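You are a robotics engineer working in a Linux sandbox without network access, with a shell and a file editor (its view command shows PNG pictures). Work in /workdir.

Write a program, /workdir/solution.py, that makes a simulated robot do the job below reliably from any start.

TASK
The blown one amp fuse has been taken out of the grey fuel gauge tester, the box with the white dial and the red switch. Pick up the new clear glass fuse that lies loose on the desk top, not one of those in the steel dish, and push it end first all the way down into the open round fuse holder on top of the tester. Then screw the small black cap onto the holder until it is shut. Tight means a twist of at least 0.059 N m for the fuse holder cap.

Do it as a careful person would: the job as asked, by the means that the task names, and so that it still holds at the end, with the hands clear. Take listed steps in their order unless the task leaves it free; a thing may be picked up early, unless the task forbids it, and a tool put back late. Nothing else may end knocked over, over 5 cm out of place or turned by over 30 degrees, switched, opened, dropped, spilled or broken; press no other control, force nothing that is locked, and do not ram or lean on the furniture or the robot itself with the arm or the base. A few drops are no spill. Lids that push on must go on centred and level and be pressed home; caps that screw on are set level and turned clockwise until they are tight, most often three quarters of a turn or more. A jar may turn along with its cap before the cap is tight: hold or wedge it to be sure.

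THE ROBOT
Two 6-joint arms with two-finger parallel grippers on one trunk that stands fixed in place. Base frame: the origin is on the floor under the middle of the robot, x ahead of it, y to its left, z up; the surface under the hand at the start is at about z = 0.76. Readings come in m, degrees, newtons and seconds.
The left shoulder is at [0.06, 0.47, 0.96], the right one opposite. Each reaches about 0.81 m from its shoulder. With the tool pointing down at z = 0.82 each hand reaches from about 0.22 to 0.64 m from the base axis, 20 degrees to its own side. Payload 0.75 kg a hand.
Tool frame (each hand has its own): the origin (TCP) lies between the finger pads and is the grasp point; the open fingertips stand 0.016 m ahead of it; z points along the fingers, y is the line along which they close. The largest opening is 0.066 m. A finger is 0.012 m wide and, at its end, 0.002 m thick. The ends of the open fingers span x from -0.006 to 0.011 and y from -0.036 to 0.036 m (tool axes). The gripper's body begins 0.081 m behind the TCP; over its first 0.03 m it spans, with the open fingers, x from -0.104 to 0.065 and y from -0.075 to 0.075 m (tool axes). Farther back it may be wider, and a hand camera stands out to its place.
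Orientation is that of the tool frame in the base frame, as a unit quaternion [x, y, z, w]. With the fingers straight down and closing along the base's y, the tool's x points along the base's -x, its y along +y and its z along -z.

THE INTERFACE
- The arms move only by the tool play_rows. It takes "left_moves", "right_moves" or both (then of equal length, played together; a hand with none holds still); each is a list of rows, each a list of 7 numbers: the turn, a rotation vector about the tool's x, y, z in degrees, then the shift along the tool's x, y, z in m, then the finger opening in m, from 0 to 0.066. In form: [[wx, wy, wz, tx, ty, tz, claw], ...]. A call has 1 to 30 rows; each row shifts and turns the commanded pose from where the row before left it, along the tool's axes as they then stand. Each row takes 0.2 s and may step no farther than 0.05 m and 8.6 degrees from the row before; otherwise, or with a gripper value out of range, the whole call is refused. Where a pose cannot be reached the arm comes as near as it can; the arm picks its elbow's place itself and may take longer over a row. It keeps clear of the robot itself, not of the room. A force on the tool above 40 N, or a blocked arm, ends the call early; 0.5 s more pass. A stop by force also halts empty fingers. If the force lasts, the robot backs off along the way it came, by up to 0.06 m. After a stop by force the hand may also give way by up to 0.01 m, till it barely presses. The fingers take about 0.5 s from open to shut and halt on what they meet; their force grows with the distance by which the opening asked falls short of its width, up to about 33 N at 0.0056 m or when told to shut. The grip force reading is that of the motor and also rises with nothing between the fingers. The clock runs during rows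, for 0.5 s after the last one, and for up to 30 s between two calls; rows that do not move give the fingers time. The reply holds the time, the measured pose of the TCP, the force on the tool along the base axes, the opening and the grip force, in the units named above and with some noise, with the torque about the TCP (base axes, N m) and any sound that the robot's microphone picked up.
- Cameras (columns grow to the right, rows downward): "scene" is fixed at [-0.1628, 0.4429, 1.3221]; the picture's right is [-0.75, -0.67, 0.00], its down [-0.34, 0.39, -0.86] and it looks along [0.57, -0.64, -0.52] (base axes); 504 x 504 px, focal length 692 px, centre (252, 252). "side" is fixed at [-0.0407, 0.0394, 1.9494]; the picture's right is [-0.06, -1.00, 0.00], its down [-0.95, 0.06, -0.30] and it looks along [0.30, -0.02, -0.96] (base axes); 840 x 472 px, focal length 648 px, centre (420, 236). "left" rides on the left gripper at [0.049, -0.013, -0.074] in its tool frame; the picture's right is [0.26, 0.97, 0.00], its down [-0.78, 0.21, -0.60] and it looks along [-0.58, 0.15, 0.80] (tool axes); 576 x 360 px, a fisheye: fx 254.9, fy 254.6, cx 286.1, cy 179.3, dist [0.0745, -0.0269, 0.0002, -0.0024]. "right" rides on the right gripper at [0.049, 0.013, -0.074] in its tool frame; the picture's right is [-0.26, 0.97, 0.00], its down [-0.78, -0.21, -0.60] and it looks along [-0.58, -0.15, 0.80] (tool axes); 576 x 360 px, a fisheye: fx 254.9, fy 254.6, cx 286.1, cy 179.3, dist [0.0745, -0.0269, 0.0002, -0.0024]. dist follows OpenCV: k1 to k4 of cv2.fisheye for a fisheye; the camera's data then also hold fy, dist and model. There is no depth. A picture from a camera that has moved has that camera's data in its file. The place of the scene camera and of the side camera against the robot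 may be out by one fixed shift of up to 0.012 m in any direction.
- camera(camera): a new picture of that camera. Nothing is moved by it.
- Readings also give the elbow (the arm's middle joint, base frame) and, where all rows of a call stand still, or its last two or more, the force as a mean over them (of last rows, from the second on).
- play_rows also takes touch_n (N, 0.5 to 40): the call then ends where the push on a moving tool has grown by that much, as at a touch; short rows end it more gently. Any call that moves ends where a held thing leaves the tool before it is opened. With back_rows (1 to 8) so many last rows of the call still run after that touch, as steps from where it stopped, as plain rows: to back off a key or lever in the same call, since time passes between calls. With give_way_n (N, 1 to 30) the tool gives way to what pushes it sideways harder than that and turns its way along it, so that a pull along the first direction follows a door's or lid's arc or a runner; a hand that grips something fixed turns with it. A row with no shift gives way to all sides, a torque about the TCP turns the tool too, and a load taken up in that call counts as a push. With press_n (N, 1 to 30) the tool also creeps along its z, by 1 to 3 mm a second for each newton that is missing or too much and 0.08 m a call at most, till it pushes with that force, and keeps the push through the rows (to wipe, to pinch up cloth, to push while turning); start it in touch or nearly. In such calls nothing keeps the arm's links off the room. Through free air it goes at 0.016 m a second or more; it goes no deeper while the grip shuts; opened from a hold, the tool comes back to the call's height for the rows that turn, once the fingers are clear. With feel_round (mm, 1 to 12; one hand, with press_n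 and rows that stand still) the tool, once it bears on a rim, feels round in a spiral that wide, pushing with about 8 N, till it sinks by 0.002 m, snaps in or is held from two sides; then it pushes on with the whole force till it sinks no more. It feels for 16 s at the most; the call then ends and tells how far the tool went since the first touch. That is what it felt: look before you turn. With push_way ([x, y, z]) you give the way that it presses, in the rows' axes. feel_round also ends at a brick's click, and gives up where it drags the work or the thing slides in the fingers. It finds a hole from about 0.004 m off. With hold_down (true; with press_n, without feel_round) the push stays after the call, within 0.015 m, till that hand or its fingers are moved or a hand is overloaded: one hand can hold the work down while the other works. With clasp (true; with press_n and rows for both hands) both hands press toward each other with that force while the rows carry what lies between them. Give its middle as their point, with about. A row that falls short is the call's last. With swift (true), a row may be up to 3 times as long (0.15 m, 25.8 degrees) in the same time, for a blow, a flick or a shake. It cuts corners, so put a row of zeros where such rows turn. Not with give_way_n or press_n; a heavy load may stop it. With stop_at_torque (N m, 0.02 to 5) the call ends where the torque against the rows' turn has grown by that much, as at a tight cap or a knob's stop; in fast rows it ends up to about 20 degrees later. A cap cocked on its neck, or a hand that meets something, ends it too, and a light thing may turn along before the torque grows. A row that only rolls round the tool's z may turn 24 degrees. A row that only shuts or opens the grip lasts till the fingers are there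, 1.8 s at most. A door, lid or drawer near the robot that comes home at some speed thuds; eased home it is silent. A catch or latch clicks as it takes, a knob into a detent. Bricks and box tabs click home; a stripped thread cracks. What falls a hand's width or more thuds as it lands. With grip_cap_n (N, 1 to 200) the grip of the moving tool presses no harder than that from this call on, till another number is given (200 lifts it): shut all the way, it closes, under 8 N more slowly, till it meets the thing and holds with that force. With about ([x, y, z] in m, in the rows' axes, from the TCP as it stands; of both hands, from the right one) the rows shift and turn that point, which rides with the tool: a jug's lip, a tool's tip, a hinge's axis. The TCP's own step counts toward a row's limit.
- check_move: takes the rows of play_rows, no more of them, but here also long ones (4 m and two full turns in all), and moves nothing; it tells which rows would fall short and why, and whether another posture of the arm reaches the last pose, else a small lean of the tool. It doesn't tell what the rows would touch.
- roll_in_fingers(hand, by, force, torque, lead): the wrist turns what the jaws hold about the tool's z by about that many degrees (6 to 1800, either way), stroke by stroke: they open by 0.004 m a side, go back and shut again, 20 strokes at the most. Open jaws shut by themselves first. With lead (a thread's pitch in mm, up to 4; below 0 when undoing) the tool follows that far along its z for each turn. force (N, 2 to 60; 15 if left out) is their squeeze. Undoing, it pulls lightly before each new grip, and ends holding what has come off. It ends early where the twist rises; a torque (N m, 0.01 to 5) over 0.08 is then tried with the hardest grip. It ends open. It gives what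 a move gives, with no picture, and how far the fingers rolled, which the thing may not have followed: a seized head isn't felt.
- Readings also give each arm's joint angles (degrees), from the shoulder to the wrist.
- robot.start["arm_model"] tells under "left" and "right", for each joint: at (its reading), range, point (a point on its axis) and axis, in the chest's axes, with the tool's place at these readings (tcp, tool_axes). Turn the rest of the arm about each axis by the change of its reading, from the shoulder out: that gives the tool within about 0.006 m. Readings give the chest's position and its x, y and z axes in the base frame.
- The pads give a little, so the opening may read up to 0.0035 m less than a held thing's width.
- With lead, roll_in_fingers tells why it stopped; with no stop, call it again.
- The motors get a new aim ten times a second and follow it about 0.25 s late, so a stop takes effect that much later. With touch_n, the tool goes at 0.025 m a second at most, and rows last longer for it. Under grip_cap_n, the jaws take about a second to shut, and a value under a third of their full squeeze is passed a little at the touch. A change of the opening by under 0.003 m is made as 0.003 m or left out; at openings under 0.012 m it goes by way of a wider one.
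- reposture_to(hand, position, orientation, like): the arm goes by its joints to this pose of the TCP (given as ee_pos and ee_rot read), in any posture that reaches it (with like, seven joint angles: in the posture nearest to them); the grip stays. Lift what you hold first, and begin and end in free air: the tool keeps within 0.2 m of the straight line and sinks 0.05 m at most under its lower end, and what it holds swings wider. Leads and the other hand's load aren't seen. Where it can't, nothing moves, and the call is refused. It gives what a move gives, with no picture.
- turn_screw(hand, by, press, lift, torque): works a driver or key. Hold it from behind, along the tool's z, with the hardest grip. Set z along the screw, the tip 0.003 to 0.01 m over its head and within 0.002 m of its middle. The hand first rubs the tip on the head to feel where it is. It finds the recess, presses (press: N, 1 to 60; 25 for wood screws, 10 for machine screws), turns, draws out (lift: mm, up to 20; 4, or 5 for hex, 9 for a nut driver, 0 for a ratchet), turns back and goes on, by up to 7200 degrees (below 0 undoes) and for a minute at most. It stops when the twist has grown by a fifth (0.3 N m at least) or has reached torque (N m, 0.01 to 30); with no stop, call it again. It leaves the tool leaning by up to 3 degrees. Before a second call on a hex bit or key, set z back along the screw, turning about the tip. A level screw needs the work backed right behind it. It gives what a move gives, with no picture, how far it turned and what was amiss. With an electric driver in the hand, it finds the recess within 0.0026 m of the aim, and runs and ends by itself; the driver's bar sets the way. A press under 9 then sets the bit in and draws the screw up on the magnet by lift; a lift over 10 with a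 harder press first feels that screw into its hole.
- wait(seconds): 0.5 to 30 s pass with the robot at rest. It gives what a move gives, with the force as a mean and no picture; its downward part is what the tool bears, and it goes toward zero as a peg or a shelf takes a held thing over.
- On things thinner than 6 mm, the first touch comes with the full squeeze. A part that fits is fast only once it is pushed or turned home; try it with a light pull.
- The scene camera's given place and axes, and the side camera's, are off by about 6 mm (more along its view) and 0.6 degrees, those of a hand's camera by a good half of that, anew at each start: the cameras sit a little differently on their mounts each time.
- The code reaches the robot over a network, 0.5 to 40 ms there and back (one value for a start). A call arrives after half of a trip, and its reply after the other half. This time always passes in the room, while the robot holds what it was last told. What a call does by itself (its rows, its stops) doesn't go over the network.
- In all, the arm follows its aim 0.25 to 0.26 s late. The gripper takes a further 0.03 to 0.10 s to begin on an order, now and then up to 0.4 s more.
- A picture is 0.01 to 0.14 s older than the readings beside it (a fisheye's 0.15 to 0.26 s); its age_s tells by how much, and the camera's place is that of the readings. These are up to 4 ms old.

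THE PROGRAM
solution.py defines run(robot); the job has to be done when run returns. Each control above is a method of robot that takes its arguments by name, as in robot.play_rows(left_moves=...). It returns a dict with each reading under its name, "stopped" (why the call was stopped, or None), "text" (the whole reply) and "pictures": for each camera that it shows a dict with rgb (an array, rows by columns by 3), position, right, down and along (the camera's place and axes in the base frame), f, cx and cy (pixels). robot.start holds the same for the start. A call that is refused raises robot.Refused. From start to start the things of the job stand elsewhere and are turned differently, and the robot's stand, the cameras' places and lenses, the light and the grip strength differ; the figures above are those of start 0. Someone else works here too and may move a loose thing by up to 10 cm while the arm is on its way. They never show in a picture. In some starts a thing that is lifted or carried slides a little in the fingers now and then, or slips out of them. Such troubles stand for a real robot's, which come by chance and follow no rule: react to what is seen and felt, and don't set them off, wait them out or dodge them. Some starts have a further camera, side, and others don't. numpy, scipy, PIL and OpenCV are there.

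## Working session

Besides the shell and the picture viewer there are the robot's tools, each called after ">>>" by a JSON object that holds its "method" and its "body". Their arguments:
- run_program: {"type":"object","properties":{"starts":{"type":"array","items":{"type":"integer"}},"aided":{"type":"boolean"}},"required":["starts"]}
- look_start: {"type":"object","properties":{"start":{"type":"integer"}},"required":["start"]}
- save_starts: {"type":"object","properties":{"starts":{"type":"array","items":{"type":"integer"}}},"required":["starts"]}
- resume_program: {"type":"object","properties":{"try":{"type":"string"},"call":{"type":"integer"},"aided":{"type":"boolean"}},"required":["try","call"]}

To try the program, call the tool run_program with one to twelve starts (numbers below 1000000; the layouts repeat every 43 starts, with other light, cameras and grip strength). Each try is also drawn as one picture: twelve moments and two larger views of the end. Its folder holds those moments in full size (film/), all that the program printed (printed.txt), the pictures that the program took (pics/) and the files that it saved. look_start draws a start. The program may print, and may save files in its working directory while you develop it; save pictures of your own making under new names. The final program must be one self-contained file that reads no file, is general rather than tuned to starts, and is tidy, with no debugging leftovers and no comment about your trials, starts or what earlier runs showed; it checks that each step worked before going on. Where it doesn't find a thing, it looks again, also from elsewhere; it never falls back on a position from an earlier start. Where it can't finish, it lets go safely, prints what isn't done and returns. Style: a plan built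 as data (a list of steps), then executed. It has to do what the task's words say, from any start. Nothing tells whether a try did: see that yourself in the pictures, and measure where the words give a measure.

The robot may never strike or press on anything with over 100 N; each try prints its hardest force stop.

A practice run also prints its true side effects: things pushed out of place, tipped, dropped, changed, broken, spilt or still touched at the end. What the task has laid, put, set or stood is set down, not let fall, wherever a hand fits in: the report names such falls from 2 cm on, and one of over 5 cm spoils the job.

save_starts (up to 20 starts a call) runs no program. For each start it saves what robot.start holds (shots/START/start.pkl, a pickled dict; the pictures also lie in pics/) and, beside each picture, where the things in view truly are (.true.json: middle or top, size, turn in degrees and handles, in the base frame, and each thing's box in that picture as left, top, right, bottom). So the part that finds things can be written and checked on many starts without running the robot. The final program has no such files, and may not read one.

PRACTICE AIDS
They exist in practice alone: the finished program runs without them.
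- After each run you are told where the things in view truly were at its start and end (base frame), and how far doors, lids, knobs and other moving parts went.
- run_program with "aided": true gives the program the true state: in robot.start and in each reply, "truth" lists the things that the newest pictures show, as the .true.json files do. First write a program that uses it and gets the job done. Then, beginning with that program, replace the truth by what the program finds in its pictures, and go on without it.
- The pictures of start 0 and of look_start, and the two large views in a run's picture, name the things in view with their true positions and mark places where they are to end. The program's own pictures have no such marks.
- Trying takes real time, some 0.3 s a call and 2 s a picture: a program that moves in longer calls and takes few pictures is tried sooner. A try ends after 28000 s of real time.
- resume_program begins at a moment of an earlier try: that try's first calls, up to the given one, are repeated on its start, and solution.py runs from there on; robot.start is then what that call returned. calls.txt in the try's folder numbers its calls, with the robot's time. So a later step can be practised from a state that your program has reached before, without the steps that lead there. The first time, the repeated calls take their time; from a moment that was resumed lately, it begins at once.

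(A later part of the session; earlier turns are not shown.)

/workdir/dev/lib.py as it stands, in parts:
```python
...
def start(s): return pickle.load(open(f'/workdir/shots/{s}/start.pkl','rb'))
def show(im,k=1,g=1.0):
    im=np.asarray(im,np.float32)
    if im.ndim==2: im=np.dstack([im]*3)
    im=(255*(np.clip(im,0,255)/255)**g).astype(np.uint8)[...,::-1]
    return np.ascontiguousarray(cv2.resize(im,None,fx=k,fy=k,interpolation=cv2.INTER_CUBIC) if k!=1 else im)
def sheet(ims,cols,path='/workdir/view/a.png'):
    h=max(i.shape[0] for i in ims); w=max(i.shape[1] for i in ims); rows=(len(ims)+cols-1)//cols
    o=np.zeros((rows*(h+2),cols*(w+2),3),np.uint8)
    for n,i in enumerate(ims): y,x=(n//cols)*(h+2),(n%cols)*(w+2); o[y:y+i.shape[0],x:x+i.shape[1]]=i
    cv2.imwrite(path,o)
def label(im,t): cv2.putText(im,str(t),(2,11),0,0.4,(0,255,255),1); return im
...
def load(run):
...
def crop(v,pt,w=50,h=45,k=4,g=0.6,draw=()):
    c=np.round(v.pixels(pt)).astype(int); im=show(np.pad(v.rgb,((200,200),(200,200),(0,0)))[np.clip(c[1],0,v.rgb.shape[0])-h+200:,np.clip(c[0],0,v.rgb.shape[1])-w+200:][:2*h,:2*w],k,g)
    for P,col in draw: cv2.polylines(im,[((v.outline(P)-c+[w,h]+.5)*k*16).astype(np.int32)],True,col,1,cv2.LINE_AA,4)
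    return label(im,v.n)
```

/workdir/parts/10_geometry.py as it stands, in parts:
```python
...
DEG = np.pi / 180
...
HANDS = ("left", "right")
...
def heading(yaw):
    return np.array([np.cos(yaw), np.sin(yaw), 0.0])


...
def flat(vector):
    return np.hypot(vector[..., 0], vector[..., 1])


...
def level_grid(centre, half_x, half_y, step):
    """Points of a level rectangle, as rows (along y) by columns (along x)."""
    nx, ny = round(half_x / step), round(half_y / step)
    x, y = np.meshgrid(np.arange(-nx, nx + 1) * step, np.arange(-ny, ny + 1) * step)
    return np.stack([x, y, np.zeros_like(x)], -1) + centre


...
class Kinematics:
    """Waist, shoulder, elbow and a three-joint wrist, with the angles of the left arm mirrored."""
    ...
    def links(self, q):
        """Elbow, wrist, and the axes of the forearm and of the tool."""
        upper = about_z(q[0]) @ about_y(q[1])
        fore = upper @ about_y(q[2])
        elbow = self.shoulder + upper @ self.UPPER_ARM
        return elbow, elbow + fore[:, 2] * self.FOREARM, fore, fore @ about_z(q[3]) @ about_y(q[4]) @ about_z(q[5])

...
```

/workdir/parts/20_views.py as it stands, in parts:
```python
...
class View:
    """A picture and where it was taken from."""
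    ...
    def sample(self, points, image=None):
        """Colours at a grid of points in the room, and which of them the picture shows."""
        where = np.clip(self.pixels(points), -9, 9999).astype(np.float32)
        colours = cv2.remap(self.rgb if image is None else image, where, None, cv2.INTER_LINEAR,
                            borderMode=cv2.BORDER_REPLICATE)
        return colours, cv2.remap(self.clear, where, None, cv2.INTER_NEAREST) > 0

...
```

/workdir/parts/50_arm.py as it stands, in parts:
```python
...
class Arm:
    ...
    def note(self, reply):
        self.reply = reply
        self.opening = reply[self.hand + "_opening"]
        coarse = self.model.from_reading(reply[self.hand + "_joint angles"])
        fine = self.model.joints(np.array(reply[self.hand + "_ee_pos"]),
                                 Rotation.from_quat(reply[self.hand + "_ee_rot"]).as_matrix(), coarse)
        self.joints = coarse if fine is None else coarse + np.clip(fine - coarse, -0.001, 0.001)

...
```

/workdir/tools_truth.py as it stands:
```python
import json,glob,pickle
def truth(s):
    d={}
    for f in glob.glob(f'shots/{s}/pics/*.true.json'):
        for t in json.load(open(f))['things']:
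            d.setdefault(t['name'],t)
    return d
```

```bash
cd /workdir && tail -n +13 runs/008_start2/printed.txt | grep -v '^   | *$' | cut -c1-330
```

```text
fuse [ 0.3767 -0.1137  0.7632] [1.     0.0068 0.    ]
steer 6 [-0.7 -0.1  1.4] rot [0.  0.2 0.2]
steer 4 [ 0.1 -0.3 -0. ] rot [-0.2 -0.1  0.1]
down p [-0.   0.5  5.1] aim-p [-0.9 -3.7 -8.5] F [-0.2, 4.3, 3.5] T -0.29 q6 129.8 130.1 op 0.0197 0.0 
down p [0.  0.2 3.3] aim-p [-0.9 -3.9 -8.2] F [-0.9, -1.2, 5.1] T 0.21 q6 129.9 130.4 op 0.0197 0.1 
down p [ 0.4 -0.7  1.6] aim-p [-1.4 -3.2 -8. ] F [-0.8, 0.9, 5.8] T -0.18 q6 130.3 130.7 op 0.0197 0.1 
down p [ 0.  -0.8  0.6] aim-p [-1.  -3.1 -8.5] F [-0.4, 0.2, 5.1] T -0.12 q6 130.6 131.0 op 0.0197 0.1 
down p [ 0.2 -0.9  0.1] aim-p [-1.1 -3.  -9.5] F [-2.1, -2.1, 8.4] T -0.15 q6 130.6 131.3 op 0.0199 0.2 
down p [ 0.1 -0.7 -0.3] aim-p [ -1.1  -3.3 -10.7] F [-5.2, -4.8, 12.5] T -0.03 q6 130.9 131.6 op 0.0205 2.0 
shut p [ 0.6 -2.5 -0.4] aim-p [0. 0. 0.] F [0.8, -0.6, -0.6] T 0.19 q6 130.8 130.8 op 0.005 23.6 stopped in row 1 (right hand): the force on the tool passed its limit at 40 N (the readings are from after the stop); the commanded pose is now the measured one
held [-0.2233  0.     20.3402] [-0.7033 -0.      0.7109]
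insert 0.9130350221360395 180.0 [ 77.7027  49.2325  68.8575 -49.8273  63.402  -76.4868]
steer 3 [ 0.2  0.7 -0.6] rot [0.  0.2 0.2]
steer 3 [ 0.1 -0.  -1.1] rot [ 0.1 -0.1 -0.3]
steer 2 [ 0.1  0.5 -0.4] rot [-0.2 -0.1  0.2]
in p [ 2.7 -1.2  2.3] aim-p [-1.2  0.5 -6.3] F [-5.0, -14.5, 3.7] T -0.13 q6 -78.5 -78.4 op 0.005 24.2 
in p [ 2.7 -0.8  0.3] aim-p [-1.4  1.2 -6.3] F [-5.2, -21.3, 4.7] T -0.08 q6 -78.2 -78.3 op 0.005 24.3 
in p [ 3.4 -0.3  0.1] aim-p [-2.1  0.8 -8.1] F [-5.2, -17.1, 6.3] T -0.27 q6 -78.2 -78.1 op 0.005 24.4 
in p [4.  0.  0.3] aim-p [ -2.8   0.4 -10.3] F [-5.4, -19.0, 8.2] T -0.35 q6 -78.1 -77.9 op 0.005 24.0 
in p [ 3.7  0.2 -0.1] aim-p [ -2.5   0.3 -12. ] F [-5.1, -13.4, 8.0] T -0.29 q6 -77.9 -77.7 op 0.005 23.7 
felt p [ 4.5  1.1 -0. ] aim-p [ -3.2  -0.6 -12. ] F [0.5, 3.1, 7.2] T -0.22 q6 -77.1 -77.7 op 0.005 24.4 
   | right hand out of reach, approached as far as the arm can: row 1, 2, 3 (row 1: the arm would meet the robot's body; short by 0.0 m and 0.0 degrees) right joints allow a turn about the tool's z of: [0.0, 0.0] the right tool went since the first touch: [0.0009, 0.0009, -0.0002] stops so far: 1, the hardest at 40 N
rest p [ 4.5  1.1 -0. ] aim-p [ -3.2  -0.6 -12. ] F [-0.8, 3.4, 8.6] T -0.25 q6 -77.1 -77.7 op 0.005 24.3 
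up p [4.5 1.1 0.1] aim-p [0.  0.  4.9] F [-0.4, 0.5, 4.6] T 0.14 q6 -77.4 -77.6 op 0.005 24.3 
up p [4.4 1.  0. ] aim-p [ 0.1  0.1 10. ] F [4.2, 18.8, 1.7] T 0.17 q6 -77.5 -78.1 op 0.005 23.5 
up p [ 4.6 -0.   0.5] aim-p [ 0.   1.1 14.6] F [4.8, 20.1, -1.0] T 0.33 q6 -78.3 -78.6 op 0.005 23.9 
up p [ 3.7 -1.8  0.5] aim-p [ 1.   2.9 19.6] F [3.0, 8.4, -4.1] T 0.29 q6 -79.0 -79.1 op 0.005 24.8 
up p [ 3.  -3.4 -0.3] aim-p [ 1.8  4.5 25.5] F [2.1, 9.1, -5.7] T 0.34 q6 -79.5 -79.7 op 0.005 24.0 
up p [ 2.4 -5.   0.4] aim-p [ 2.4  6.  29.8] F [2.3, 8.9, -8.2] T 0.3 q6 -80.1 -80.2 op 0.005 23.9 
up p [ 2.2 -6.2  2.2] aim-p [ 2.7  7.2 33.1] F [0.8, 1.9, -9.0] T 0.27 q6 -80.4 -80.7 op 0.005 23.9 
up p [ 2.  -6.6  7.1] aim-p [ 2.9  7.6 33.3] F [0.2, -2.2, -8.6] T 0.29 q6 -81.0 -81.2 op 0.005 23.9 
up p [ 2.2 -6.1 12.4] aim-p [ 2.8  7.1 32.9] F [0.0, -1.5, -8.2] T 0.29 q6 -81.6 -81.7 op 0.005 24.1 
up p [ 2.1 -6.3 17.5] aim-p [ 2.9  7.3 33. ] F [0.1, 2.8, -9.1] T 0.28 q6 -82.0 -82.3 op 0.005 23.5 
steer 3 [0.5 0.2 2.9] rot [-0.1 -0.1  0. ]
steer 8 [ 0.2 -0.1  1.1] rot [ 0.2 -0.1 -0. ]
steer 9 [ 0.1 -0.6  0.1] rot [-0.1  0.   0.1]
in p [ 0.4 -0.8  4.5] aim-p [1.7 2.9 4.4] F [-1.7, -2.8, 4.4] T -0.28 q6 -77.7 -77.2 op 0.005 23.6 
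in p [ 0.3 -0.9  3.5] aim-p [1.4 1.2 3.3] F [0.5, 6.6, 4.8] T -0.27 q6 -77.3 -76.7 op 0.005 24.1 
in p [-0.1 -2.7  0.1] aim-p [1.5 1.4 4.7] F [0.4, 10.9, 5.2] T -0.27 q6 -76.7 -76.3 op 0.005 24.2 
in p [ 0.1 -2.6  0.1] aim-p [1.3 1.3 2.7] F [1.1, 4.1, 5.9] T -0.29 q6 -76.7 -76.1 op 0.005 23.7 
in p [ 0.1 -2.3 -0. ] aim-p [1.2 1.1 0.8] F [0.5, 8.2, 8.1] T -0.32 q6 -76.2 -75.9 op 0.005 24.3 
felt p [ 0.5 -1.2 -0.6] aim-p [ 0.8 -0.1  1.4] F [-0.4, -8.9, 7.9] T 0.02 q6 -76.5 -75.9 op 0.005 24.5 
   | right hand out of reach, approached as far as the arm can: row 1, 2, 3 (row 1: the arm would meet the robot's body; short by 0.0 m and 0.0 degrees) right joints allow a turn about the tool's z of: [0.0, 0.0] the right tool went since the first touch: [0.0002, 0.0014, -0.0004] stops so far: 1, the hardest at 40 N
rest p [ 0.6 -0.9 -0.4] aim-p [ 0.7 -0.4  1.2] F [-2.1, -8.8, 8.2] T 0.12 q6 -76.5 -75.9 op 0.005 24.0 
up p [ 0.4 -1.1 -0.8] aim-p [0.3 0.2 5.5] F [0.3, -7.4, 5.5] T 0.25 q6 -76.4 -77.0 op 0.005 23.8 
up p [ 0.  -1.5 -0.9] aim-p [ 0.7  0.5 10.6] F [1.1, -5.0, 1.5] T 0.14 q6 -76.5 -77.5 op 0.005 24.1 
up p [-0.4 -2.5 -1.4] aim-p [ 1.1  1.6 16.1] F [0.0, -4.2, -0.5] T 0.23 q6 -76.9 -78.0 op 0.005 23.8 
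up p [-0.9 -2.9 -1.4] aim-p [ 1.7  2.  21.2] F [0.1, 2.5, -3.4] T 0.37 q6 -77.4 -78.5 op 0.005 24.1 
up p [-1.6 -4.7 -1.4] aim-p [ 2.5  3.7 26.3] F [1.7, 10.8, -5.9] T 0.28 q6 -78.1 -79.0 op 0.005 23.8 
up p [-2.2 -6.3 -1.1] aim-p [ 3.1  5.3 31. ] F [-0.3, -3.5, -8.6] T 0.31 q6 -78.9 -79.5 op 0.005 23.8 
up p [-2.4 -6.9 -0.4] aim-p [ 3.4  5.9 35.3] F [1.1, -0.9, -9.3] T 0.29 q6 -79.3 -80.1 op 0.005 23.9 
up p [-1.9 -7.3  6. ] aim-p [ 2.9  6.3 34. ] F [1.2, -2.7, -9.1] T 0.3 q6 -80.0 -80.6 op 0.005 23.9 
up p [-1.9 -7.1 10.4] aim-p [ 3.   6.1 34.6] F [0.0, -2.0, -8.7] T 0.28 q6 -80.4 -81.1 op 0.005 24.1 
up p [-1.9 -6.7 16.6] aim-p [ 3.   5.7 33.4] F [0.6, 0.5, -8.6] T 0.27 q6 -81.0 -81.7 op 0.005 23.7 
steer 12 [ 0.5 -0.5  1.7] rot [-0.1 -0.  -0.1]
steer 4 [-0.1  0.2  0.3] rot [-0.1  0.1 -0. ]
steer 3 [-0.2 -0.1  1.1] rot [-0.1 -0.1  0.1]
in p [0.3 0.4 4. ] aim-p [4.1 0.9 7. ] F [-2.9, -6.1, 3.0] T -0.25 q6 -78.2 -78.3 op 0.005 23.8 
in p [1.1 1.  3.9] aim-p [ 3.  -0.1  5. ] F [-1.5, -0.5, 5.2] T -0.25 q6 -77.9 -78.0 op 0.005 23.7 
in p [1.2 0.6 2. ] aim-p [ 1.8 -0.6  4.9] F [-1.5, -7.0, 4.3] T 0.13 q6 -77.4 -77.5 op 0.005 23.7 
in p [1.1 0.1 0.1] aim-p [ 0.6 -0.7  4.8] F [-0.4, -5.9, 4.4] T 0.1 q6 -77.2 -77.1 op 0.005 24.3 
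in p [1.1 0.2 0.1] aim-p [ 0.6 -0.8  2.8] F [1.0, 2.8, 6.7] T -0.14 q6 -76.9 -76.9 op 0.005 24.3 
felt p [ 0.9  0.4 -0.3] aim-p [ 0.8 -1.   3.2] F [2.0, 9.0, 6.8] T -0.22 q6 -76.8 -76.9 op 0.005 24.1 
   | right hand out of reach, approached as far as the arm can: row 1, 2, 3 (row 1: the arm would meet the robot's body; short by 0.0 m and 0.0 degrees) right joints allow a turn about the tool's z of: [0.0, 0.0] stops so far: 1, the hardest at 40 N
rest p [1.2 0.6 0.1] aim-p [ 0.5 -1.2  2.8] F [1.0, 8.1, 6.5] T -0.22 q6 -76.8 -76.9 op 0.005 23.7 
deep p [ 1.1  0.5 -0. ] aim-p [-0.2 -0.1 -1.9] F [1.2, 6.7, 7.6] T -0.28 q6 -76.7 -76.5 op 0.005 24.0 
deep p [1.1 0.5 0. ] aim-p [-0.7 -0.2 -4. ] F [0.6, 7.6, 6.9] T -0.26 q6 -76.7 -76.2 op 0.005 23.8 
deep p [ 1.1  0.8 -0. ] aim-p [-1.  -0.6 -6. ] F [0.7, 7.1, 7.6] T -0.27 q6 -76.7 -76.0 op 0.005 23.1 
deep p [ 1.1  0.8 -0. ] aim-p [-1.3 -0.9 -8. ] F [1.3, 5.5, 7.2] T -0.26 q6 -76.7 -75.7 op 0.005 23.6 
deep p [ 1.   0.5 -0.4] aim-p [-1.6 -0.8 -9.6] F [1.9, 6.7, 6.9] T -0.23 q6 -76.7 -75.5 op 0.005 23.6 
deep p [ 1.   0.5 -0.4] aim-p [ -1.9  -0.9 -11.6] F [1.8, 5.1, 7.2] T -0.21 q6 -76.7 -75.2 op 0.005 24.4 
deep p [ 1.1  0.7 -0. ] aim-p [ -2.3  -1.3 -14. ] F [1.1, 5.5, 6.9] T -0.23 q6 -76.7 -75.0 op 0.005 24.1 
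deep p [ 1.1  0.7 -0. ] aim-p [ -2.7  -1.5 -16.1] F [0.7, 5.0, 7.3] T -0.23 q6 -76.7 -74.7 op 0.005 24.3 
deep p [ 1.1  0.7 -0. ] aim-p [ -3.   -1.8 -18.1] F [0.4, 5.1, 6.4] T -0.25 q6 -76.7 -74.4 op 0.005 24.4 
deep p [ 1.1  0.7 -0. ] aim-p [ -3.4  -2.  -20.1] F [0.6, 4.7, 6.9] T -0.23 q6 -76.7 -74.2 op 0.005 24.1 
cap [ 0.4459 -0.134   0.77  ]
steer 4 [0.5 0.3 0.6] rot [ 0.2 -0.  -0. ]
cap [ 0.4454 -0.1346  0.77  ]
steer 14 [0.9 0.2 6. ] rot [ 0.  -0.1 -0.3]
steer 2 [ 0.2 -0.2 -0.7] rot [-0.   0.   0.3]
shut p [-0.4  0.8 -0.3] aim-p [  2.8   0.8 -12.1] F [-8.1, -8.6, 3.9] T -0.04 q6 0.3 0.5 op 0.0163 13.8 
held [ 1.1994 -0.     15.6541]
steer 3 [ 0.  -0.4  6.9] rot [ 0.4  0.2 -0.1]
steer 12 [-0.4  0.1  0.9] rot [0.1 0.  0.2]
steer 4 [ 0.3  0.3 14. ] rot [ 0.4 -0.3 -0.1]
capdown p [-1.  -1.3  1.3] aim-p [-0.3  3.1 -3.9] F [9.5, 17.6, 1.5] T 0.06 q6 -147.1 -146.9 op 0.0157 14.0 
capdown p [-1.  -1.   0.9] aim-p [ 0.   3.3 -5.6] F [9.4, 17.8, 2.5] T 0.03 q6 -147.1 -146.9 op 0.0157 14.0 
capdown p [-0.9 -0.9  0.8] aim-p [ 0.4  3.6 -7.5] F [-1.5, -3.0, 2.2] T 0.04 q6 -147.2 -147.0 op 0.0157 14.4 
capdown p [-0.8 -0.7  0.8] aim-p [ 0.6  3.7 -9.4] F [-7.3, -14.3, 0.3] T -0.04 q6 -147.1 -147.0 op 0.0157 14.4 
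capdown p [0.8 0.9 1.4] aim-p [ -0.7   2.4 -12. ] F [-2.3, -4.7, 2.3] T 0.04 q6 -147.3 -147.0 op 0.0157 14.3 
capdown p [1.  1.5 1.3] aim-p [ -1.2   1.5 -14. ] F [-5.6, -11.7, 2.8] T 0.01 q6 -147.2 -147.0 op 0.0157 13.4 
capdown p [ 1.6  1.5 -2.3] aim-p [ -2.2   0.9 -12.3] F [12.4, 21.8, 9.1] T 0.04 q6 -147.2 -147.0 op 0.0156 13.8 
capdown p [ 1.8  1.5 -2.9] aim-p [ -3.    0.2 -13.7] F [14.6, 26.7, 9.4] T 0.0 q6 -147.2 -147.0 op 0.0154 13.3 
capdown p [ 2.   1.9 -2.7] aim-p [ -4.   -0.8 -15.9] F [12.9, 22.5, 11.6] T 0.05 q6 -147.2 -147.0 op 0.0153 12.9 
capdown p [ 2.3  2.2 -3. ] aim-p [ -5.1  -1.8 -17.7] F [14.1, 25.0, 11.0] T 0.06 q6 -147.2 -146.9 op 0.0153 13.7 
capdown p [ 1.8  1.6 -2.6] aim-p [ -5.5  -2.1 -20. ] F [15.7, 27.2, 11.6] T 0.02 q6 -147.1 -146.9 op 0.0153 13.7 
capdown p [ 1.7  1.5 -2.7] aim-p [ -6.2  -2.6 -22. ] F [15.0, 25.5, 12.4] T 0.05 q6 -147.1 -146.9 op 0.0153 12.6 
capdown p [ 1.5  1.  -2.8] aim-p [ -6.7  -2.7 -23.8] F [15.2, 25.8, 13.5] T 0.04 q6 -147.1 -146.9 op 0.0153 13.1 
turn p [ 2.3 -0.1 -2.9] aim-p [ -7.5  -1.6 -23.7] F [16.5, 24.7, 13.2] T 0.05 q6 -127.6 -126.9 op 0.0153 12.9 
   | right joints allow a turn about the tool's z of: [300.0, -40.0] stops so far: 1, the hardest at 40 N
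turn p [ 3.5 -2.1 -3.1] aim-p [ -8.6   0.4 -23.5] F [-2.7, -10.9, 7.5] T 0.03 q6 -107.8 -106.9 op 0.0152 13.0 
   | right joints allow a turn about the tool's z of: [280.0, -60.0] stops so far: 1, the hardest at 40 N
turn p [ 2.9 -3.4 -3.3] aim-p [ -8.1   1.8 -23.3] F [5.0, 2.7, 11.2] T 0.09 q6 -87.6 -86.9 op 0.0153 13.2 
   | right joints allow a turn about the tool's z of: [260.0, -80.0] stops so far: 1, the hardest at 40 N
turn p [ 3.4 -3.6 -3.9] aim-p [ -8.5   2.  -22.7] F [13.4, 19.3, 12.8] T 0.05 q6 -67.2 -66.9 op 0.0153 13.2 
   | right joints allow a turn about the tool's z of: [240.0, -100.0] stops so far: 1, the hardest at 40 N
turn p [ 2.8 -3.  -3.8] aim-p [ -7.9   1.4 -22.8] F [6.4, 7.7, 12.6] T 0.03 q6 -47.7 -46.9 op 0.0152 13.3 
   | right joints allow a turn about the tool's z of: [220.0, -120.0] stops so far: 1, the hardest at 40 N
turn p [ 2.4 -2.5 -4.3] aim-p [ -7.5   0.9 -22.3] F [1.0, -5.0, 7.9] T -0.02 q6 -27.3 -26.9 op 0.0152 12.6 
   | right joints allow a turn about the tool's z of: [200.0, -140.0] stops so far: 1, the hardest at 40 N
turn p [ 2.2 -2.3 -3.8] aim-p [ -7.3   0.7 -22.8] F [7.5, 11.3, 14.2] T 0.03 q6 -7.6 -6.9 op 0.0152 13.2 
   | right joints allow a turn about the tool's z of: [180.0, -160.0] stops so far: 1, the hardest at 40 N
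turn p [ 1.6 -2.4 -3.9] aim-p [ -6.7   0.7 -22.7] F [-0.6, -6.7, 8.0] T 0.02 q6 12.7 13.1 op 0.0152 13.1 
   | right joints allow a turn about the tool's z of: [160.0, -180.0] stops so far: 1, the hardest at 40 N
turn p [ 0.4 -3.5 -4.4] aim-p [ -5.4   1.8 -22.2] F [-6.7, -16.0, 7.7] T 0.03 q6 32.8 33.1 op 0.0152 13.4 
   | right joints allow a turn about the tool's z of: [140.0, -200.0] stops so far: 1, the hardest at 40 N
turn p [ 0.7 -3.7 -5. ] aim-p [ -5.7   2.  -21.6] F [11.5, 16.9, 13.5] T 0.02 q6 52.5 53.1 op 0.0154 13.2 
   | right joints allow a turn about the tool's z of: [120.0, -220.0] stops so far: 1, the hardest at 40 N
turn p [-0.1 -4.  -4.7] aim-p [ -4.9   2.3 -21.9] F [-1.2, -7.3, 11.7] T 0.07 q6 72.5 73.1 op 0.0152 13.7 
   | right joints allow a turn about the tool's z of: [100.0, -240.0] stops so far: 1, the hardest at 40 N
turn p [-0.6 -4.4 -5.4] aim-p [ -4.5   2.7 -21.2] F [2.1, -0.3, 13.2] T 0.07 q6 92.4 93.1 op 0.0152 12.8 
   | right joints allow a turn about the tool's z of: [80.0, -260.0] stops so far: 1, the hardest at 40 N
turn p [-0.9 -4.5 -6.5] aim-p [ -4.2   2.7 -20.1] F [3.8, 4.7, 12.0] T 0.02 q6 112.2 113.1 op 0.0152 12.9 
   | right joints allow a turn about the tool's z of: [60.0, -280.0] stops so far: 1, the hardest at 40 N
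turn p [-0.9 -3.5 -5.9] aim-p [ -4.2   1.8 -20.7] F [0.7, -1.7, 9.8] T 0.05 q6 132.3 133.1 op 0.0153 13.2 
   | right joints allow a turn about the tool's z of: [40.0, -300.0] stops so far: 1, the hardest at 40 N
turn p [-2.3 -3.1 -6.8] aim-p [ -2.8   1.3 -19.8] F [-1.8, -5.8, 8.6] T 0.0 q6 152.8 153.1 op 0.0152 12.9 
   | right joints allow a turn about the tool's z of: [20.0, -320.0] stops so far: 1, the hardest at 40 N
```

```bash
cd /workdir && cat > dev/u8.py <<'E'
exec(open('dev/lib.py').read())
D,V,A=load('008'); o=[]
for v in V[13:]:
    if v.cam not in HANDS: continue
    p,R=v.tool
    if v.opening>0.06:
        if flat(p-[0.33,0.05,0])<0.16: o.append(crop(v,np.array([0.329,0.049,0.812]),36,36,3,0.6))
    else: o.append(crop(v,p+R@[0,0,0.019],36,36,3,0.6))
sheet(o,7)
import matplotlib
E
python3 dev/u8.py 2>&1 | tail -1; cat > dev/u9.py <<'E'
exec(open('dev/lib.py').read())
D,V,A=load('008'); a=A['right']; prev=None
for e in D['log']:
    if e['call'] in('play_rows','wait') and (e['call']=='wait' or 'right_moves' in e['kw']) and (48<e['n']<100):
        a.note(e['rep']); aim=e['arms']['right'][1]
        if prev is not None: print(e['n'],e['call'][:4],'cmd',((aim-prev[0])/DEG).round(2),'mov',((a.joints-prev[1])/DEG).round(2),'lag',((aim-a.joints)/DEG).round(2))
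        prev=aim,a.joints
E
python3 dev/u9.py
```

```text
ModuleNotFoundError: No module named 'matplotlib'
50 play cmd [ 0.11  0.3  -0.41 -0.48  0.04  0.65] mov [-0.01  0.46 -0.2  -1.    0.17  1.15] lag [ 0.17  0.87 -0.43 -0.43 -0.21  0.58]
51 play cmd [ 0.16  0.05 -0.18  0.13 -0.13  0.01] mov [ 0.13  0.07 -0.29  0.1   0.04  0.1 ] lag [ 0.19  0.85 -0.32 -0.41 -0.37  0.49]
52 play cmd [ 0.02  1.36 -0.04 -1.31 -0.52  1.74] mov [ 0.11  1.53 -0.22 -1.5  -0.36  2.  ] lag [ 0.11  0.67 -0.14 -0.21 -0.53  0.23]
53 play cmd [-0.09  0.27  0.15 -0.34 -0.26  0.4 ] mov [-0.01  0.07  0.03 -0.4  -0.42  0.6 ] lag [ 0.04  0.88 -0.01 -0.15 -0.37  0.03]
54 play cmd [-0.1   0.22  0.18 -0.1   0.06 -0.  ] mov [ 0.05  0.33 -0.11  0.29  0.01 -0.17] lag [-0.11  0.78  0.28 -0.54 -0.32  0.2 ]
55 play cmd [-0.16  0.01  0.23 -0.36  0.04  0.15] mov [-0.15  0.02  0.2  -0.29 -0.02  0.22] lag [-0.11  0.77  0.31 -0.6  -0.26  0.13]
56 play cmd [-0.03  0.22  0.01 -0.26 -0.07  0.32] mov [-0.03 -0.04  0.06 -0.2  -0.15  0.15] lag [-0.11  1.02  0.26 -0.67 -0.18  0.3 ]
57 play cmd [-0.04  0.19  0.07 -0.31 -0.08  0.37] mov [-0.02  0.28 -0.04 -0.19 -0.02  0.19] lag [-0.13  0.94  0.37 -0.79 -0.24  0.48]
58 play cmd [-0.01  0.22  0.01 -0.25 -0.06  0.32] mov [-0.04  0.27  0.08 -0.5   0.09  0.38] lag [-0.1   0.89  0.3  -0.54 -0.38  0.42]
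59 play cmd [ 0.    0.24 -0.04 -0.21 -0.05  0.28] mov [ 0.04  0.13  0.03 -0.11 -0.03  0.23] lag [-0.14  1.    0.23 -0.64 -0.4   0.48]
60 play cmd [ 0.    0.24 -0.05 -0.21 -0.05  0.28] mov [ 0.    0.1  -0.03 -0.09  0.05  0.04] lag [-0.14  1.14  0.21 -0.76 -0.49  0.72]
61 play cmd [ 0.    0.24 -0.05 -0.21 -0.04  0.28] mov [ 0.04  0.08  0.   -0.2   0.    0.33] lag [-0.18  1.3   0.16 -0.77 -0.53  0.67]
63 play cmd [0. 0. 0. 0. 0. 0.] mov [-0.06  0.02  0.14 -0.11  0.3  -0.18] lag [-0.12  1.28  0.02 -0.66 -0.83  0.84]
65 play cmd [  0.12 -10.31   0.41   9.13   3.5  -12.61] mov [ -0.06  -7.56   0.23   8.6    2.43 -11.7 ] lag [ 0.06 -1.47  0.2  -0.13  0.24 -0.07]
66 wait cmd [0. 0. 0. 0. 0. 0.] mov [ 0.   -0.02 -0.01  0.    0.05  0.  ] lag [ 0.05 -1.44  0.21 -0.13  0.19 -0.07]
68 play cmd [  0.   -10.04  -2.97  10.3    6.03 -15.46] mov [ -0.09 -10.43  -1.91  10.11   5.92 -15.21] lag [ 0.14 -1.06 -0.85  0.06  0.29 -0.31]
69 play cmd [  12.07   25.21  -42.64   11.34   18.84 -188.88] mov [  11.92   23.95  -43.4    11.39   19.13 -188.89] lag [ 0.28  0.2  -0.09  0.01  0.01 -0.3 ]
70 wait cmd [0. 0. 0. 0. 0. 0.] mov [ 0.03  0.06 -0.13  0.01  0.03 -0.14] lag [ 0.25  0.15  0.04  0.   -0.02 -0.17]
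71 play cmd [-0.    2.66  1.6  -1.18 -2.98  2.94] mov [ 0.02  2.48  0.59 -0.91 -2.57  2.44] lag [ 0.23  0.33  1.05 -0.27 -0.43  0.34]
72 play cmd [-0.04  0.84  1.39 -0.7  -1.15  1.43] mov [-0.02  0.74  1.7  -0.99 -1.1   1.79] lag [ 0.22  0.44  0.74  0.02 -0.48 -0.02]
73 play cmd [ 0.01  0.51 -0.19  0.04 -0.26  0.08] mov [ 0.08  0.59 -0.01 -0.21 -0.19  0.51] lag [ 0.15  0.35  0.56  0.28 -0.55 -0.45]
74 play cmd [-0.06  0.92  0.13 -0.2  -0.9   0.64] mov [-0.02  0.9   0.2  -0.01 -1.    0.57] lag [ 0.11  0.38  0.49  0.08 -0.45 -0.38]
75 play cmd [-0.07  0.25  0.07 -0.27 -0.2   0.34] mov [-0.03  0.12  0.11 -0.18 -0.41  0.23] lag [ 0.07  0.51  0.44 -0.01 -0.24 -0.27]
76 play cmd [-0.04  0.15  0.04 -0.15  0.1   0.2 ] mov [-0.05  0.    0.16 -0.1   0.   -0.1 ] lag [ 0.08  0.65  0.33 -0.06 -0.13  0.03]
77 play cmd [ 0.01  0.65 -0.04 -0.26 -0.25  0.75] mov [-0.01  0.56  0.14 -0.13 -0.3   0.39] lag [ 0.1   0.74  0.14 -0.19 -0.09  0.4 ]
78 play cmd [ 0.02  0.28 -0.18 -0.19 -0.04  0.5 ] mov [ 0.01  0.2   0.   -0.18 -0.1   0.91] lag [ 0.12  0.82 -0.04 -0.2  -0.03 -0.02]
80 play cmd [ 0.01  0.31 -0.18 -0.04 -0.08  0.11] mov [-0.01  0.4  -0.11 -0.09  0.11 -0.01] lag [ 0.13  0.73 -0.11 -0.15 -0.22  0.1 ]
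81 play cmd [ 0.05  0.42 -0.41  0.    0.03  0.04] mov [ 0.04  0.31 -0.14 -0.15 -0.03  0.21] lag [ 0.14  0.84 -0.38  0.   -0.16 -0.07]
82 play cmd [ 0.    0.2   0.03 -0.08 -0.15  0.19] mov [-0.04  0.13 -0.16 -0.12 -0.03  0.02] lag [ 0.18  0.91 -0.2   0.04 -0.28  0.1 ]
83 play cmd [ 0.    0.2   0.02 -0.08 -0.15  0.19] mov [-0.04  0.04 -0.07 -0.13 -0.05  0.11] lag [ 0.22  1.07 -0.11  0.09 -0.38  0.18]
84 play cmd [ 0.    0.21  0.02 -0.08 -0.15  0.19] mov [ 0.04  0.01  0.09 -0.1  -0.1   0.23] lag [ 0.18  1.26 -0.17  0.1  -0.42  0.14]
85 play cmd [0. 0. 0. 0. 0. 0.] mov [ 0.02 -0.03  0.29 -0.7  -0.49  0.76] lag [ 0.16  1.29 -0.46  0.8   0.06 -0.62]
87 wait cmd [0. 0. 0. 0. 0. 0.] mov [0. 0. 0. 0. 0. 0.] lag [ 0.16  1.29 -0.46  0.8   0.06 -0.62]
88 play cmd [-0.16 -1.79  0.37 -0.59  0.31  0.12] mov [-0.01 -0.07  0.11 -0.04 -0.11 -0.23] lag [ 0.01 -0.42 -0.21  0.25  0.49 -0.26]
89 play cmd [ 0.   -0.48 -0.11  0.21  0.38 -0.5 ] mov [ 0.    0.01 -0.    0.02  0.04 -0.17] lag [ 0.01 -0.91 -0.31  0.45  0.83 -0.59]
90 play cmd [ 0.   -0.47 -0.13  0.21  0.39 -0.51] mov [-0.03 -0.07  0.    0.14  0.26 -0.81] lag [ 0.04 -1.32 -0.44  0.52  0.96 -0.29]
91 play cmd [ 0.   -0.46 -0.15  0.21  0.4  -0.51] mov [ 0.01 -0.1   0.    0.56  0.5  -0.7 ] lag [ 0.03 -1.68 -0.59  0.17  0.86 -0.1 ]
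92 play cmd [ 0.   -0.45 -0.17  0.21  0.4  -0.51] mov [ 0.01  0.08 -0.11  0.41  0.51 -0.5 ] lag [ 0.02 -2.21 -0.64 -0.03  0.75 -0.11]
93 play cmd [ 0.   -0.44 -0.18  0.21  0.41 -0.52] mov [-0.02 -0.2   0.11  0.4   0.31 -0.55] lag [ 0.04 -2.45 -0.94 -0.22  0.85 -0.08]
94 play cmd [ 0.   -0.43 -0.2   0.21  0.42 -0.52] mov [ 0.01 -0.15 -0.1   0.24  0.55 -0.35] lag [ 0.03 -2.73 -1.04 -0.25  0.72 -0.25]
95 play cmd [ 0.   -0.42 -0.22  0.2   0.43 -0.53] mov [ 0.02 -0.46 -0.11  0.22  0.53 -0.59] lag [ 0.01 -2.69 -1.15 -0.27  0.61 -0.18]
96 play cmd [ 0.   -0.41 -0.24  0.2   0.43 -0.53] mov [-0.01 -0.48 -0.18  0.17  0.31 -0.61] lag [ 0.01 -2.62 -1.22 -0.24  0.73 -0.1 ]
97 play cmd [ 0.   -0.4  -0.26  0.2   0.44 -0.53] mov [-0.03 -0.61  0.09  0.25  0.17 -0.39] lag [ 0.05 -2.41 -1.57 -0.29  1.   -0.25]
98 play cmd [ 0.27 -0.24  0.58 -0.51 -1.31  2.05] mov [ 0.04 -0.19 -0.11 -0.11 -0.59  1.29] lag [ 0.28 -2.46 -0.88 -0.7   0.28  0.51]
99 play cmd [ 0.23 -0.39  0.83 -0.43 -0.75  0.92] mov [ 0.2  -0.39  0.43 -0.28 -0.69  0.74] lag [ 0.31 -2.46 -0.48 -0.85  0.22  0.69]
```

View /workdir/view/a.png

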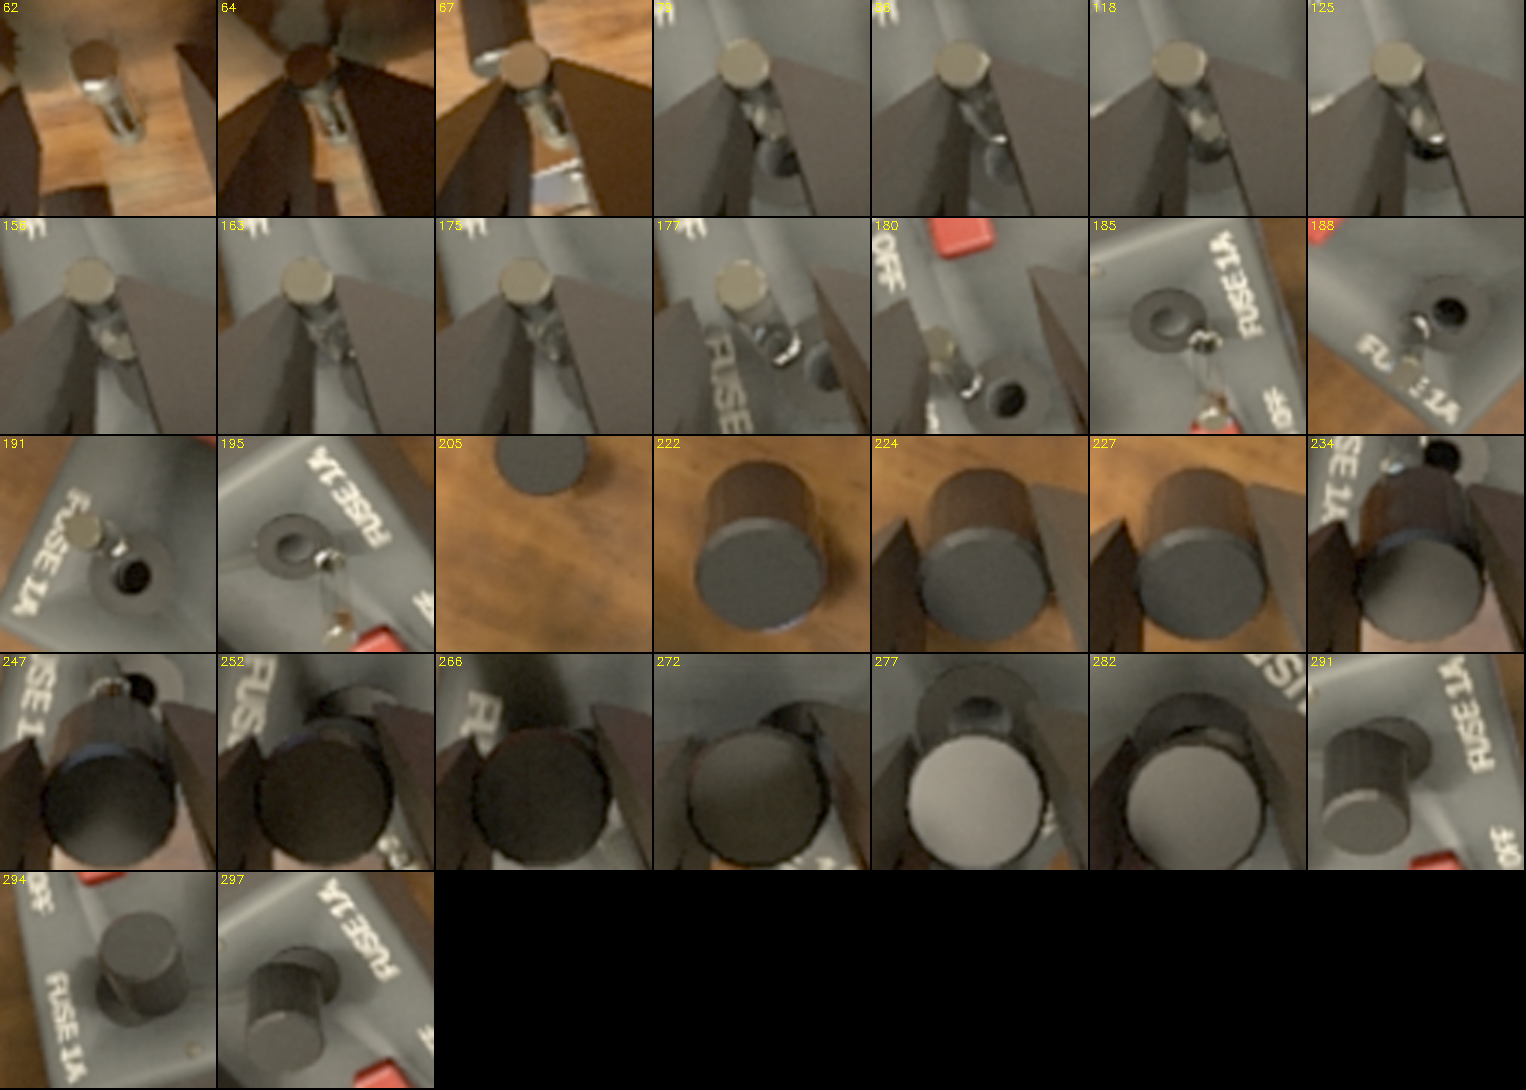

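```bash
cd /workdir && cat > dev/v1.py <<'E'
exec(open('dev/lib.py').read())
K={h:Kinematics(h,start(0)) for h in HANDS}
def lev(k,q):
    e,w,f,R=k.links(q); hd=heading(q[0]); tip=w+0.08*R[:,2]
    c=[((k.shoulder+e)/2,0.8),((e+w)/2,0.8),(tip,0.9)]
    return np.array([sum(m*(p-k.shoulder)@hd for p,m in c),sum(m*(p-e)@hd for p,m in c[1:])])*9.8
for run in ['006_start2','006_start7','006_start11']:
    L=pickle.load(open(f'runs/{run}/log.pkl','rb'))
    for h in HANDS:
        X=[e for e in L if e['h']==h]; S=[]
        for i,e in enumerate(X):
            if e['tag']=='wait' and i>2:
                j=i-2
                S.append((e['cmd']-X[j]['q'],e['cmd']-e['q'],lev(K[h],e['q'])))
        if not S: continue
        d,l,t=[np.array(a) for a in zip(*S)]; d/=DEG; l/=DEG; print(run,h)
        for j in range(6):
            up,dn=d[:,j]>3,d[:,j]<-3
            if j in(1,2): print('  ',j,'+',[f'{a:.1f}:{b:.2f}' for a,b in sorted(zip(t[up,j-1],l[up,j]))],'\n     -',[f'{a:.1f}:{b:.2f}' for a,b in sorted(zip(t[dn,j-1],l[dn,j]))])
            else: print('  ',j,'+',l[up,j].round(1),'-',l[dn,j].round(1))
E
python3 dev/v1.py | tr -d "',"; python3 - <<'E'
import pickle
s=pickle.load(open('/workdir/shots/0/start.pkl','rb')); print(s['text'][:1500] if 'text' in s else list(s))
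E
```

```text
006_start2 left
   0 + [ 0.1  0.1 -0.1] - [-0.4 -0.2 -0.2 -0.2 -0.3 -0.2 -0.3]
   1 + [7.9:0.64 8.6:0.90 8.7:0.41 8.8:0.40 9.4:-0.33] 
     - [6.8:-1.29 7.4:-1.45 7.8:-1.33 8.2:-1.69 8.3:-1.78 8.6:-1.77]
   2 + [3.3:-0.06 3.4:0.07 3.6:0.57 3.6:0.21 3.6:0.50 3.7:0.31 3.8:0.45] 
     - [3.4:-0.85 3.6:1.64 3.7:-0.27 3.8:-0.13 3.8:-0.01 3.8:-0.84]
   3 + [0.1 0.2 0.1 0. ] - [-0.1 -0.2  0.1  0.3]
   4 + [-0.8 -0.   0.1 -0.1] - [-0.3 -0.2 -0.2 -0.  -0.2 -0.2 -0.1]
   5 + [ 0.4 -0.   0.4  0.3  0.4 -0.2  0.1 -0.   0.4] - [-0.7 -0.3 -0.3 -0.8 -0.2]
006_start2 right
   0 + [0.1 0.2] - [-0.2 -0.1 -0.3 -0.2]
   1 + [8.9:0.65 9.3:0.56 9.3:0.56 9.4:0.11 9.4:0.13 9.5:0.20] 
     - [7.8:-1.68 8.3:-1.83 8.8:-2.32 8.9:-1.92]
   2 + [3.7:0.23 3.7:0.28 3.8:0.94 3.9:0.17] 
     - [3.8:-0.13 3.8:-0.05 3.8:0.13 3.8:0.22 3.8:-0.48 3.8:-0.63 3.9:-0.89]
   3 + [0.5 0.2 0.6 0.  0.4 0.4] - [0.1 0.  0.2 0.1 0.4]
   4 + [ 0.5 -0.1  0.2 -0.  -0.3  0. ] - [-0.1 -0.5 -0.5 -0.3 -0.3]
   5 + [-0.2  0.5  0.   0.1 -0.1] - [-0.7 -0.1 -0.2 -0.2 -0.2 -0.5 -0.6]
006_start7 left
   0 + [0.1 0.2] - [-0.1 -0.1 -0.1]
   1 + [9.0:0.33 9.1:0.54 9.2:0.37 9.3:-0.24] 
     - [8.3:-2.20 8.4:-2.15 8.5:-2.05]
   2 + [3.5:0.57 3.6:0.66 3.8:0.70 3.8:0.84 3.9:0.85] 
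     - [3.8:0.08 3.8:-0.17 3.8:0.14 3.8:-0.40 3.8:0.71 3.8:-0.13]
   3 + [0.  0.2 0. ] - [ 0.1 -0.1 -0.4]
   4 + [-0.4  0.2  0.2] - [-0.6 -0.5 -0.3 -0.8 -0.4 -0.2]
   5 + [ 0.3  0.5  0.3 -0.   0.4  0.4] - [-0.2  0.1 -0.  -0.4  0.   0.   0.4  0.1]
006_start11 left
   0 + [0.1 0.2 0.1 0.1] - [-0.1 -0.1  0.  -0.  -0.1 -0.1]
   1 + [8.3:0.46 8.5:0.61 8.7:0.48 9.1:0.49] 
     - [6.9:-1.17 7.8:-1.59 8.1:-1.50 8.2:-1.99 8.4:-1.61 8.9:-1.86]
   2 + [3.5:0.81 3.5:0.11 3.6:0.31 3.6:0.27 3.7:1.18 3.8:0.25] 
     - [3.7:-0.21 3.7:-0.25 3.8:-0.26 3.8:-0.42 3.8:-0.38]
   3 + [-0.  -0.  -0.2 -0.1 -0.3] - [-0.2 -0.5 -0.1]
   4 + [ 0.2 -0.   0.   0.2] - [-0.3 -0.4 -1.  -0.1 -0.2  0.1]
   5 + [ 0.5 -0.   0.4  0.1  0.3  0.7  0.1  0.4] - [-0.4  0.1 -0.  -0.2 -0.2  0.3]
006_start11 right
   0 + [0.2 0.2 0.2 0.2] - [-0.2 -0.2 -0.2 -0.1]
   1 + [9.4:-0.55 9.4:0.16 9.6:-0.15 9.7:-1.27] 
     - [8.0:-1.77 8.5:-2.42 8.9:-2.41 9.1:-2.44 9.3:-2.97 9.4:-2.53]
   2 + [3.5:-0.02 3.6:0.93 3.8:1.85 3.8:0.53 3.8:0.86 3.9:0.80] 
     - [3.7:2.90 3.8:1.00 3.8:0.52 3.8:1.21 3.8:0.55 3.9:0.06]
   3 + [0.8 0.7 0.4 0.3 0.4] - [0.6 0.8 0.4 0.5 0.3 0.5]
   4 + [-0.3 -0.2 -0.   0.2 -1.3] - [-0.6 -0.5 -0.3  0.7 -0.1 -0.2]
   5 + [ 0.1  0.2  0.  -0.1 -0.1 -0.2 -0.5 -0.1] - [-0.7 -0.7 -1.  -0.1 -0.7 -0.6]
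t: 0.0
left_ee_pos: [0.3292, 0.1311, 1.0248]
left_ee_rot: [0.001, 1.0, 0.006, -0.004]
left_contact_force: [0.1, 0.8, -0.1]
left_wrist_torque: [-0.04, -0.02, 0.0]
left_opening: 0.066
left_grip_force: 0.1
left_joint angles: [51.5, 15.1, 0.0, 76.7, 0.0, 89.0, 51.4]
left_elbow: [0.1438, 0.364, 1.2339]
right_ee_pos: [0.3341, -0.1164, 1.0519]
right_ee_rot: [0.0, 1.0, -0.005, -0.004]
right_contact_force: [0.4, -0.5, 0.7]
right_wrist_torque: [-0.02, -0.05, 0.02]
right_opening: 0.066
right_grip_force: 0.0
right_joint angles: [52.2, 18.4, 0.0, 66.8, 0.0, 95.6, 52.1]
right_elbow: [0.152, -0.3509, 1.2259]
chest position: [-0.0, 0.0, 0.9598]
chest axes: [[1.0, -0.0002, 0.0], [0.0002, 1.0, 0.0], [0.0, 0.0, 1.0]]
```

```bash
cd /workdir && cat > dev/v2.py <<'E'
exec(open('dev/lib.py').read())
def extra(t): return ' '.join(l for l in t.splitlines() if not l.startswith(('left_','right_','chest','t:','stops so','right joints allow','left joints allow')))
for run in ['006_start2','006_start7','006_start11']:
    for e in pickle.load(open(f'runs/{run}/log.pkl','rb')):
        if not e['tag'].startswith('pic') and extra(e['rep']['text']): print(run,e['h'],e['cp'],e['cmd']/DEG,extra(e['rep']['text'])[:200])
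for run in ('007','008'):
    D,V,A=load(run); k=0
    for e in D['log']:
        if e['call'] in('play_rows','wait') and extra(e['rep']['text']):
            k+=1
            if k<6: print(run,e['n'],A['right'].model.links(e['arms']['right'][1])[1],extra(e['rep']['text'])[:250])
    print(k)
print([ (k,v) for k,v in e['rep'].items() if k not in('text','pictures')], [e['rep'].keys() for e in D['log'] if e['n']==85])
o=[show(View(start(s)['pictures']['side']).rgb,0.6,0.6) for s in (2,9,26)]+[show(View(start(s)['pictures']['scene']).rgb,0.56,0.6) for s in (5,9,16)]
sheet(o,3)
E
python3 dev/v2.py
```

```text
0
008 63 [ 0.22 -0.12  0.91] stopped in row 1 (right hand): the force on the tool passed its limit at 40 N (the readings are from after the stop); the commanded pose is now the measured one
008 85 [0.17 0.05 0.97] right hand out of reach, approached as far as the arm can: row 1, 2, 3 (row 1: the arm would meet the robot's body; short by 0.0 m and 0.0 degrees) the right tool went since the first touch: [0.0009, 0.0009, -0.0002]
008 124 [0.17 0.04 0.98] right hand out of reach, approached as far as the arm can: row 1, 2, 3 (row 1: the arm would meet the robot's body; short by 0.0 m and 0.0 degrees) the right tool went since the first touch: [0.0002, 0.0014, -0.0004]
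008 162 [0.17 0.05 0.99] right hand out of reach, approached as far as the arm can: row 1, 2, 3 (row 1: the arm would meet the robot's body; short by 0.0 m and 0.0 degrees)
4
[('stopped', None), ('taken', '')] [dict_keys(['stopped', 'text', 't', 'left_ee_pos', 'left_ee_rot', 'left_contact_force', 'left_mean force', 'left_wrist_torque', 'left_opening', 'left_grip_force', 'left_joint angles', 'left_elbow', 'right_ee_pos', 'right_ee_rot', 'right_contact_force', 'right_mean force', 'right_wrist_torque', 'right_opening', 'right_grip_force', 'right_joint angles', 'right_elbow', 'right hand out of reach, approached as far as the arm can', "right joints allow a turn about the tool's z of", 'the right tool went since the first touch', 'chest position', 'chest axes', 'stops so far', 'pictures'])]
```

View /workdir/view/a.png

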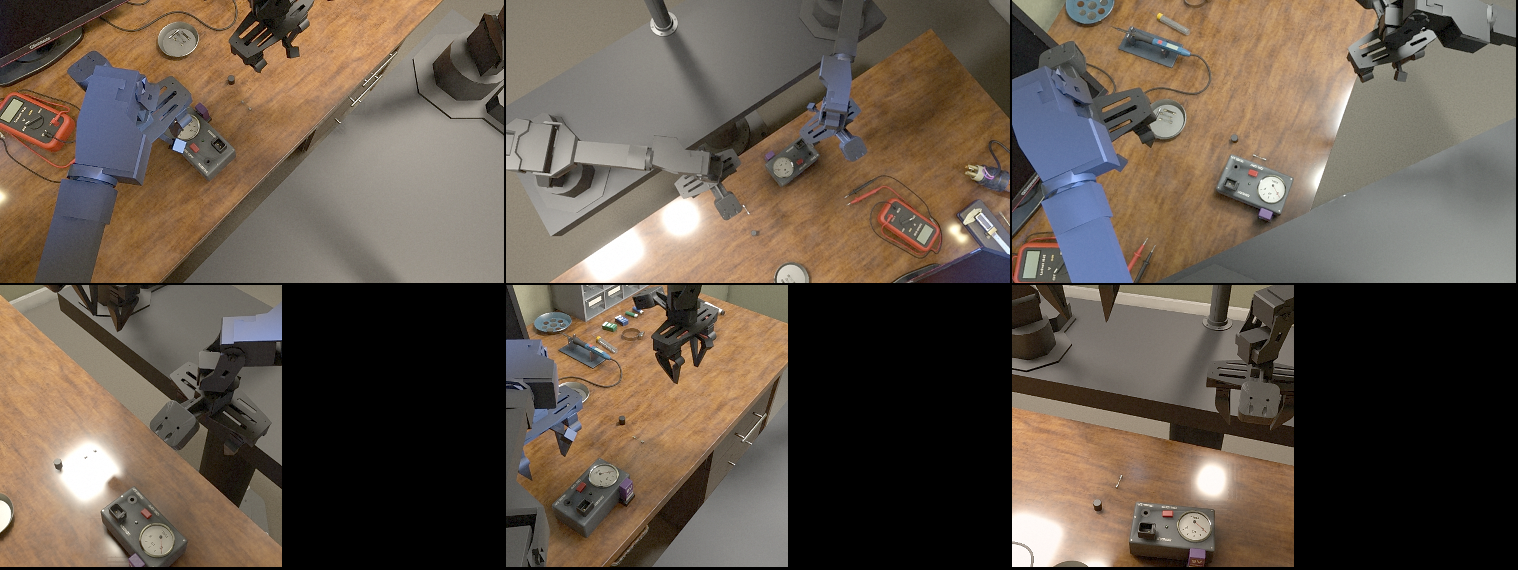

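```bash
cd /workdir && cat > dev/v3.py <<'E'
exec(open('dev/lib.py').read())
o=[]
for z in (0.80,0.833):
  for s,c in ((2,'side'),(9,'side'),(21,'side'),(5,'scene'),(16,'scene'),(9,'scene'),(21,'scene')):
    v=View(start(s)['pictures'][c]); col,sh=v.sample(level_grid(np.array([0.1,0.0,z]),0.2,0.3,0.002)[::-1]); im=show(col*(0.4+0.6*sh[...,None]),1,0.6)
    for x in (0,0.1,0.15,0.2): cv2.line(im,(int((x+0.1)/0.002),130),(int((x+0.1)/0.002),170),(0,255,255),1)
    o.append(label(im,f'{s} {c} {z}'))
sheet(o,7)
E
python3 dev/v3.py
```

```text
(no output)
```

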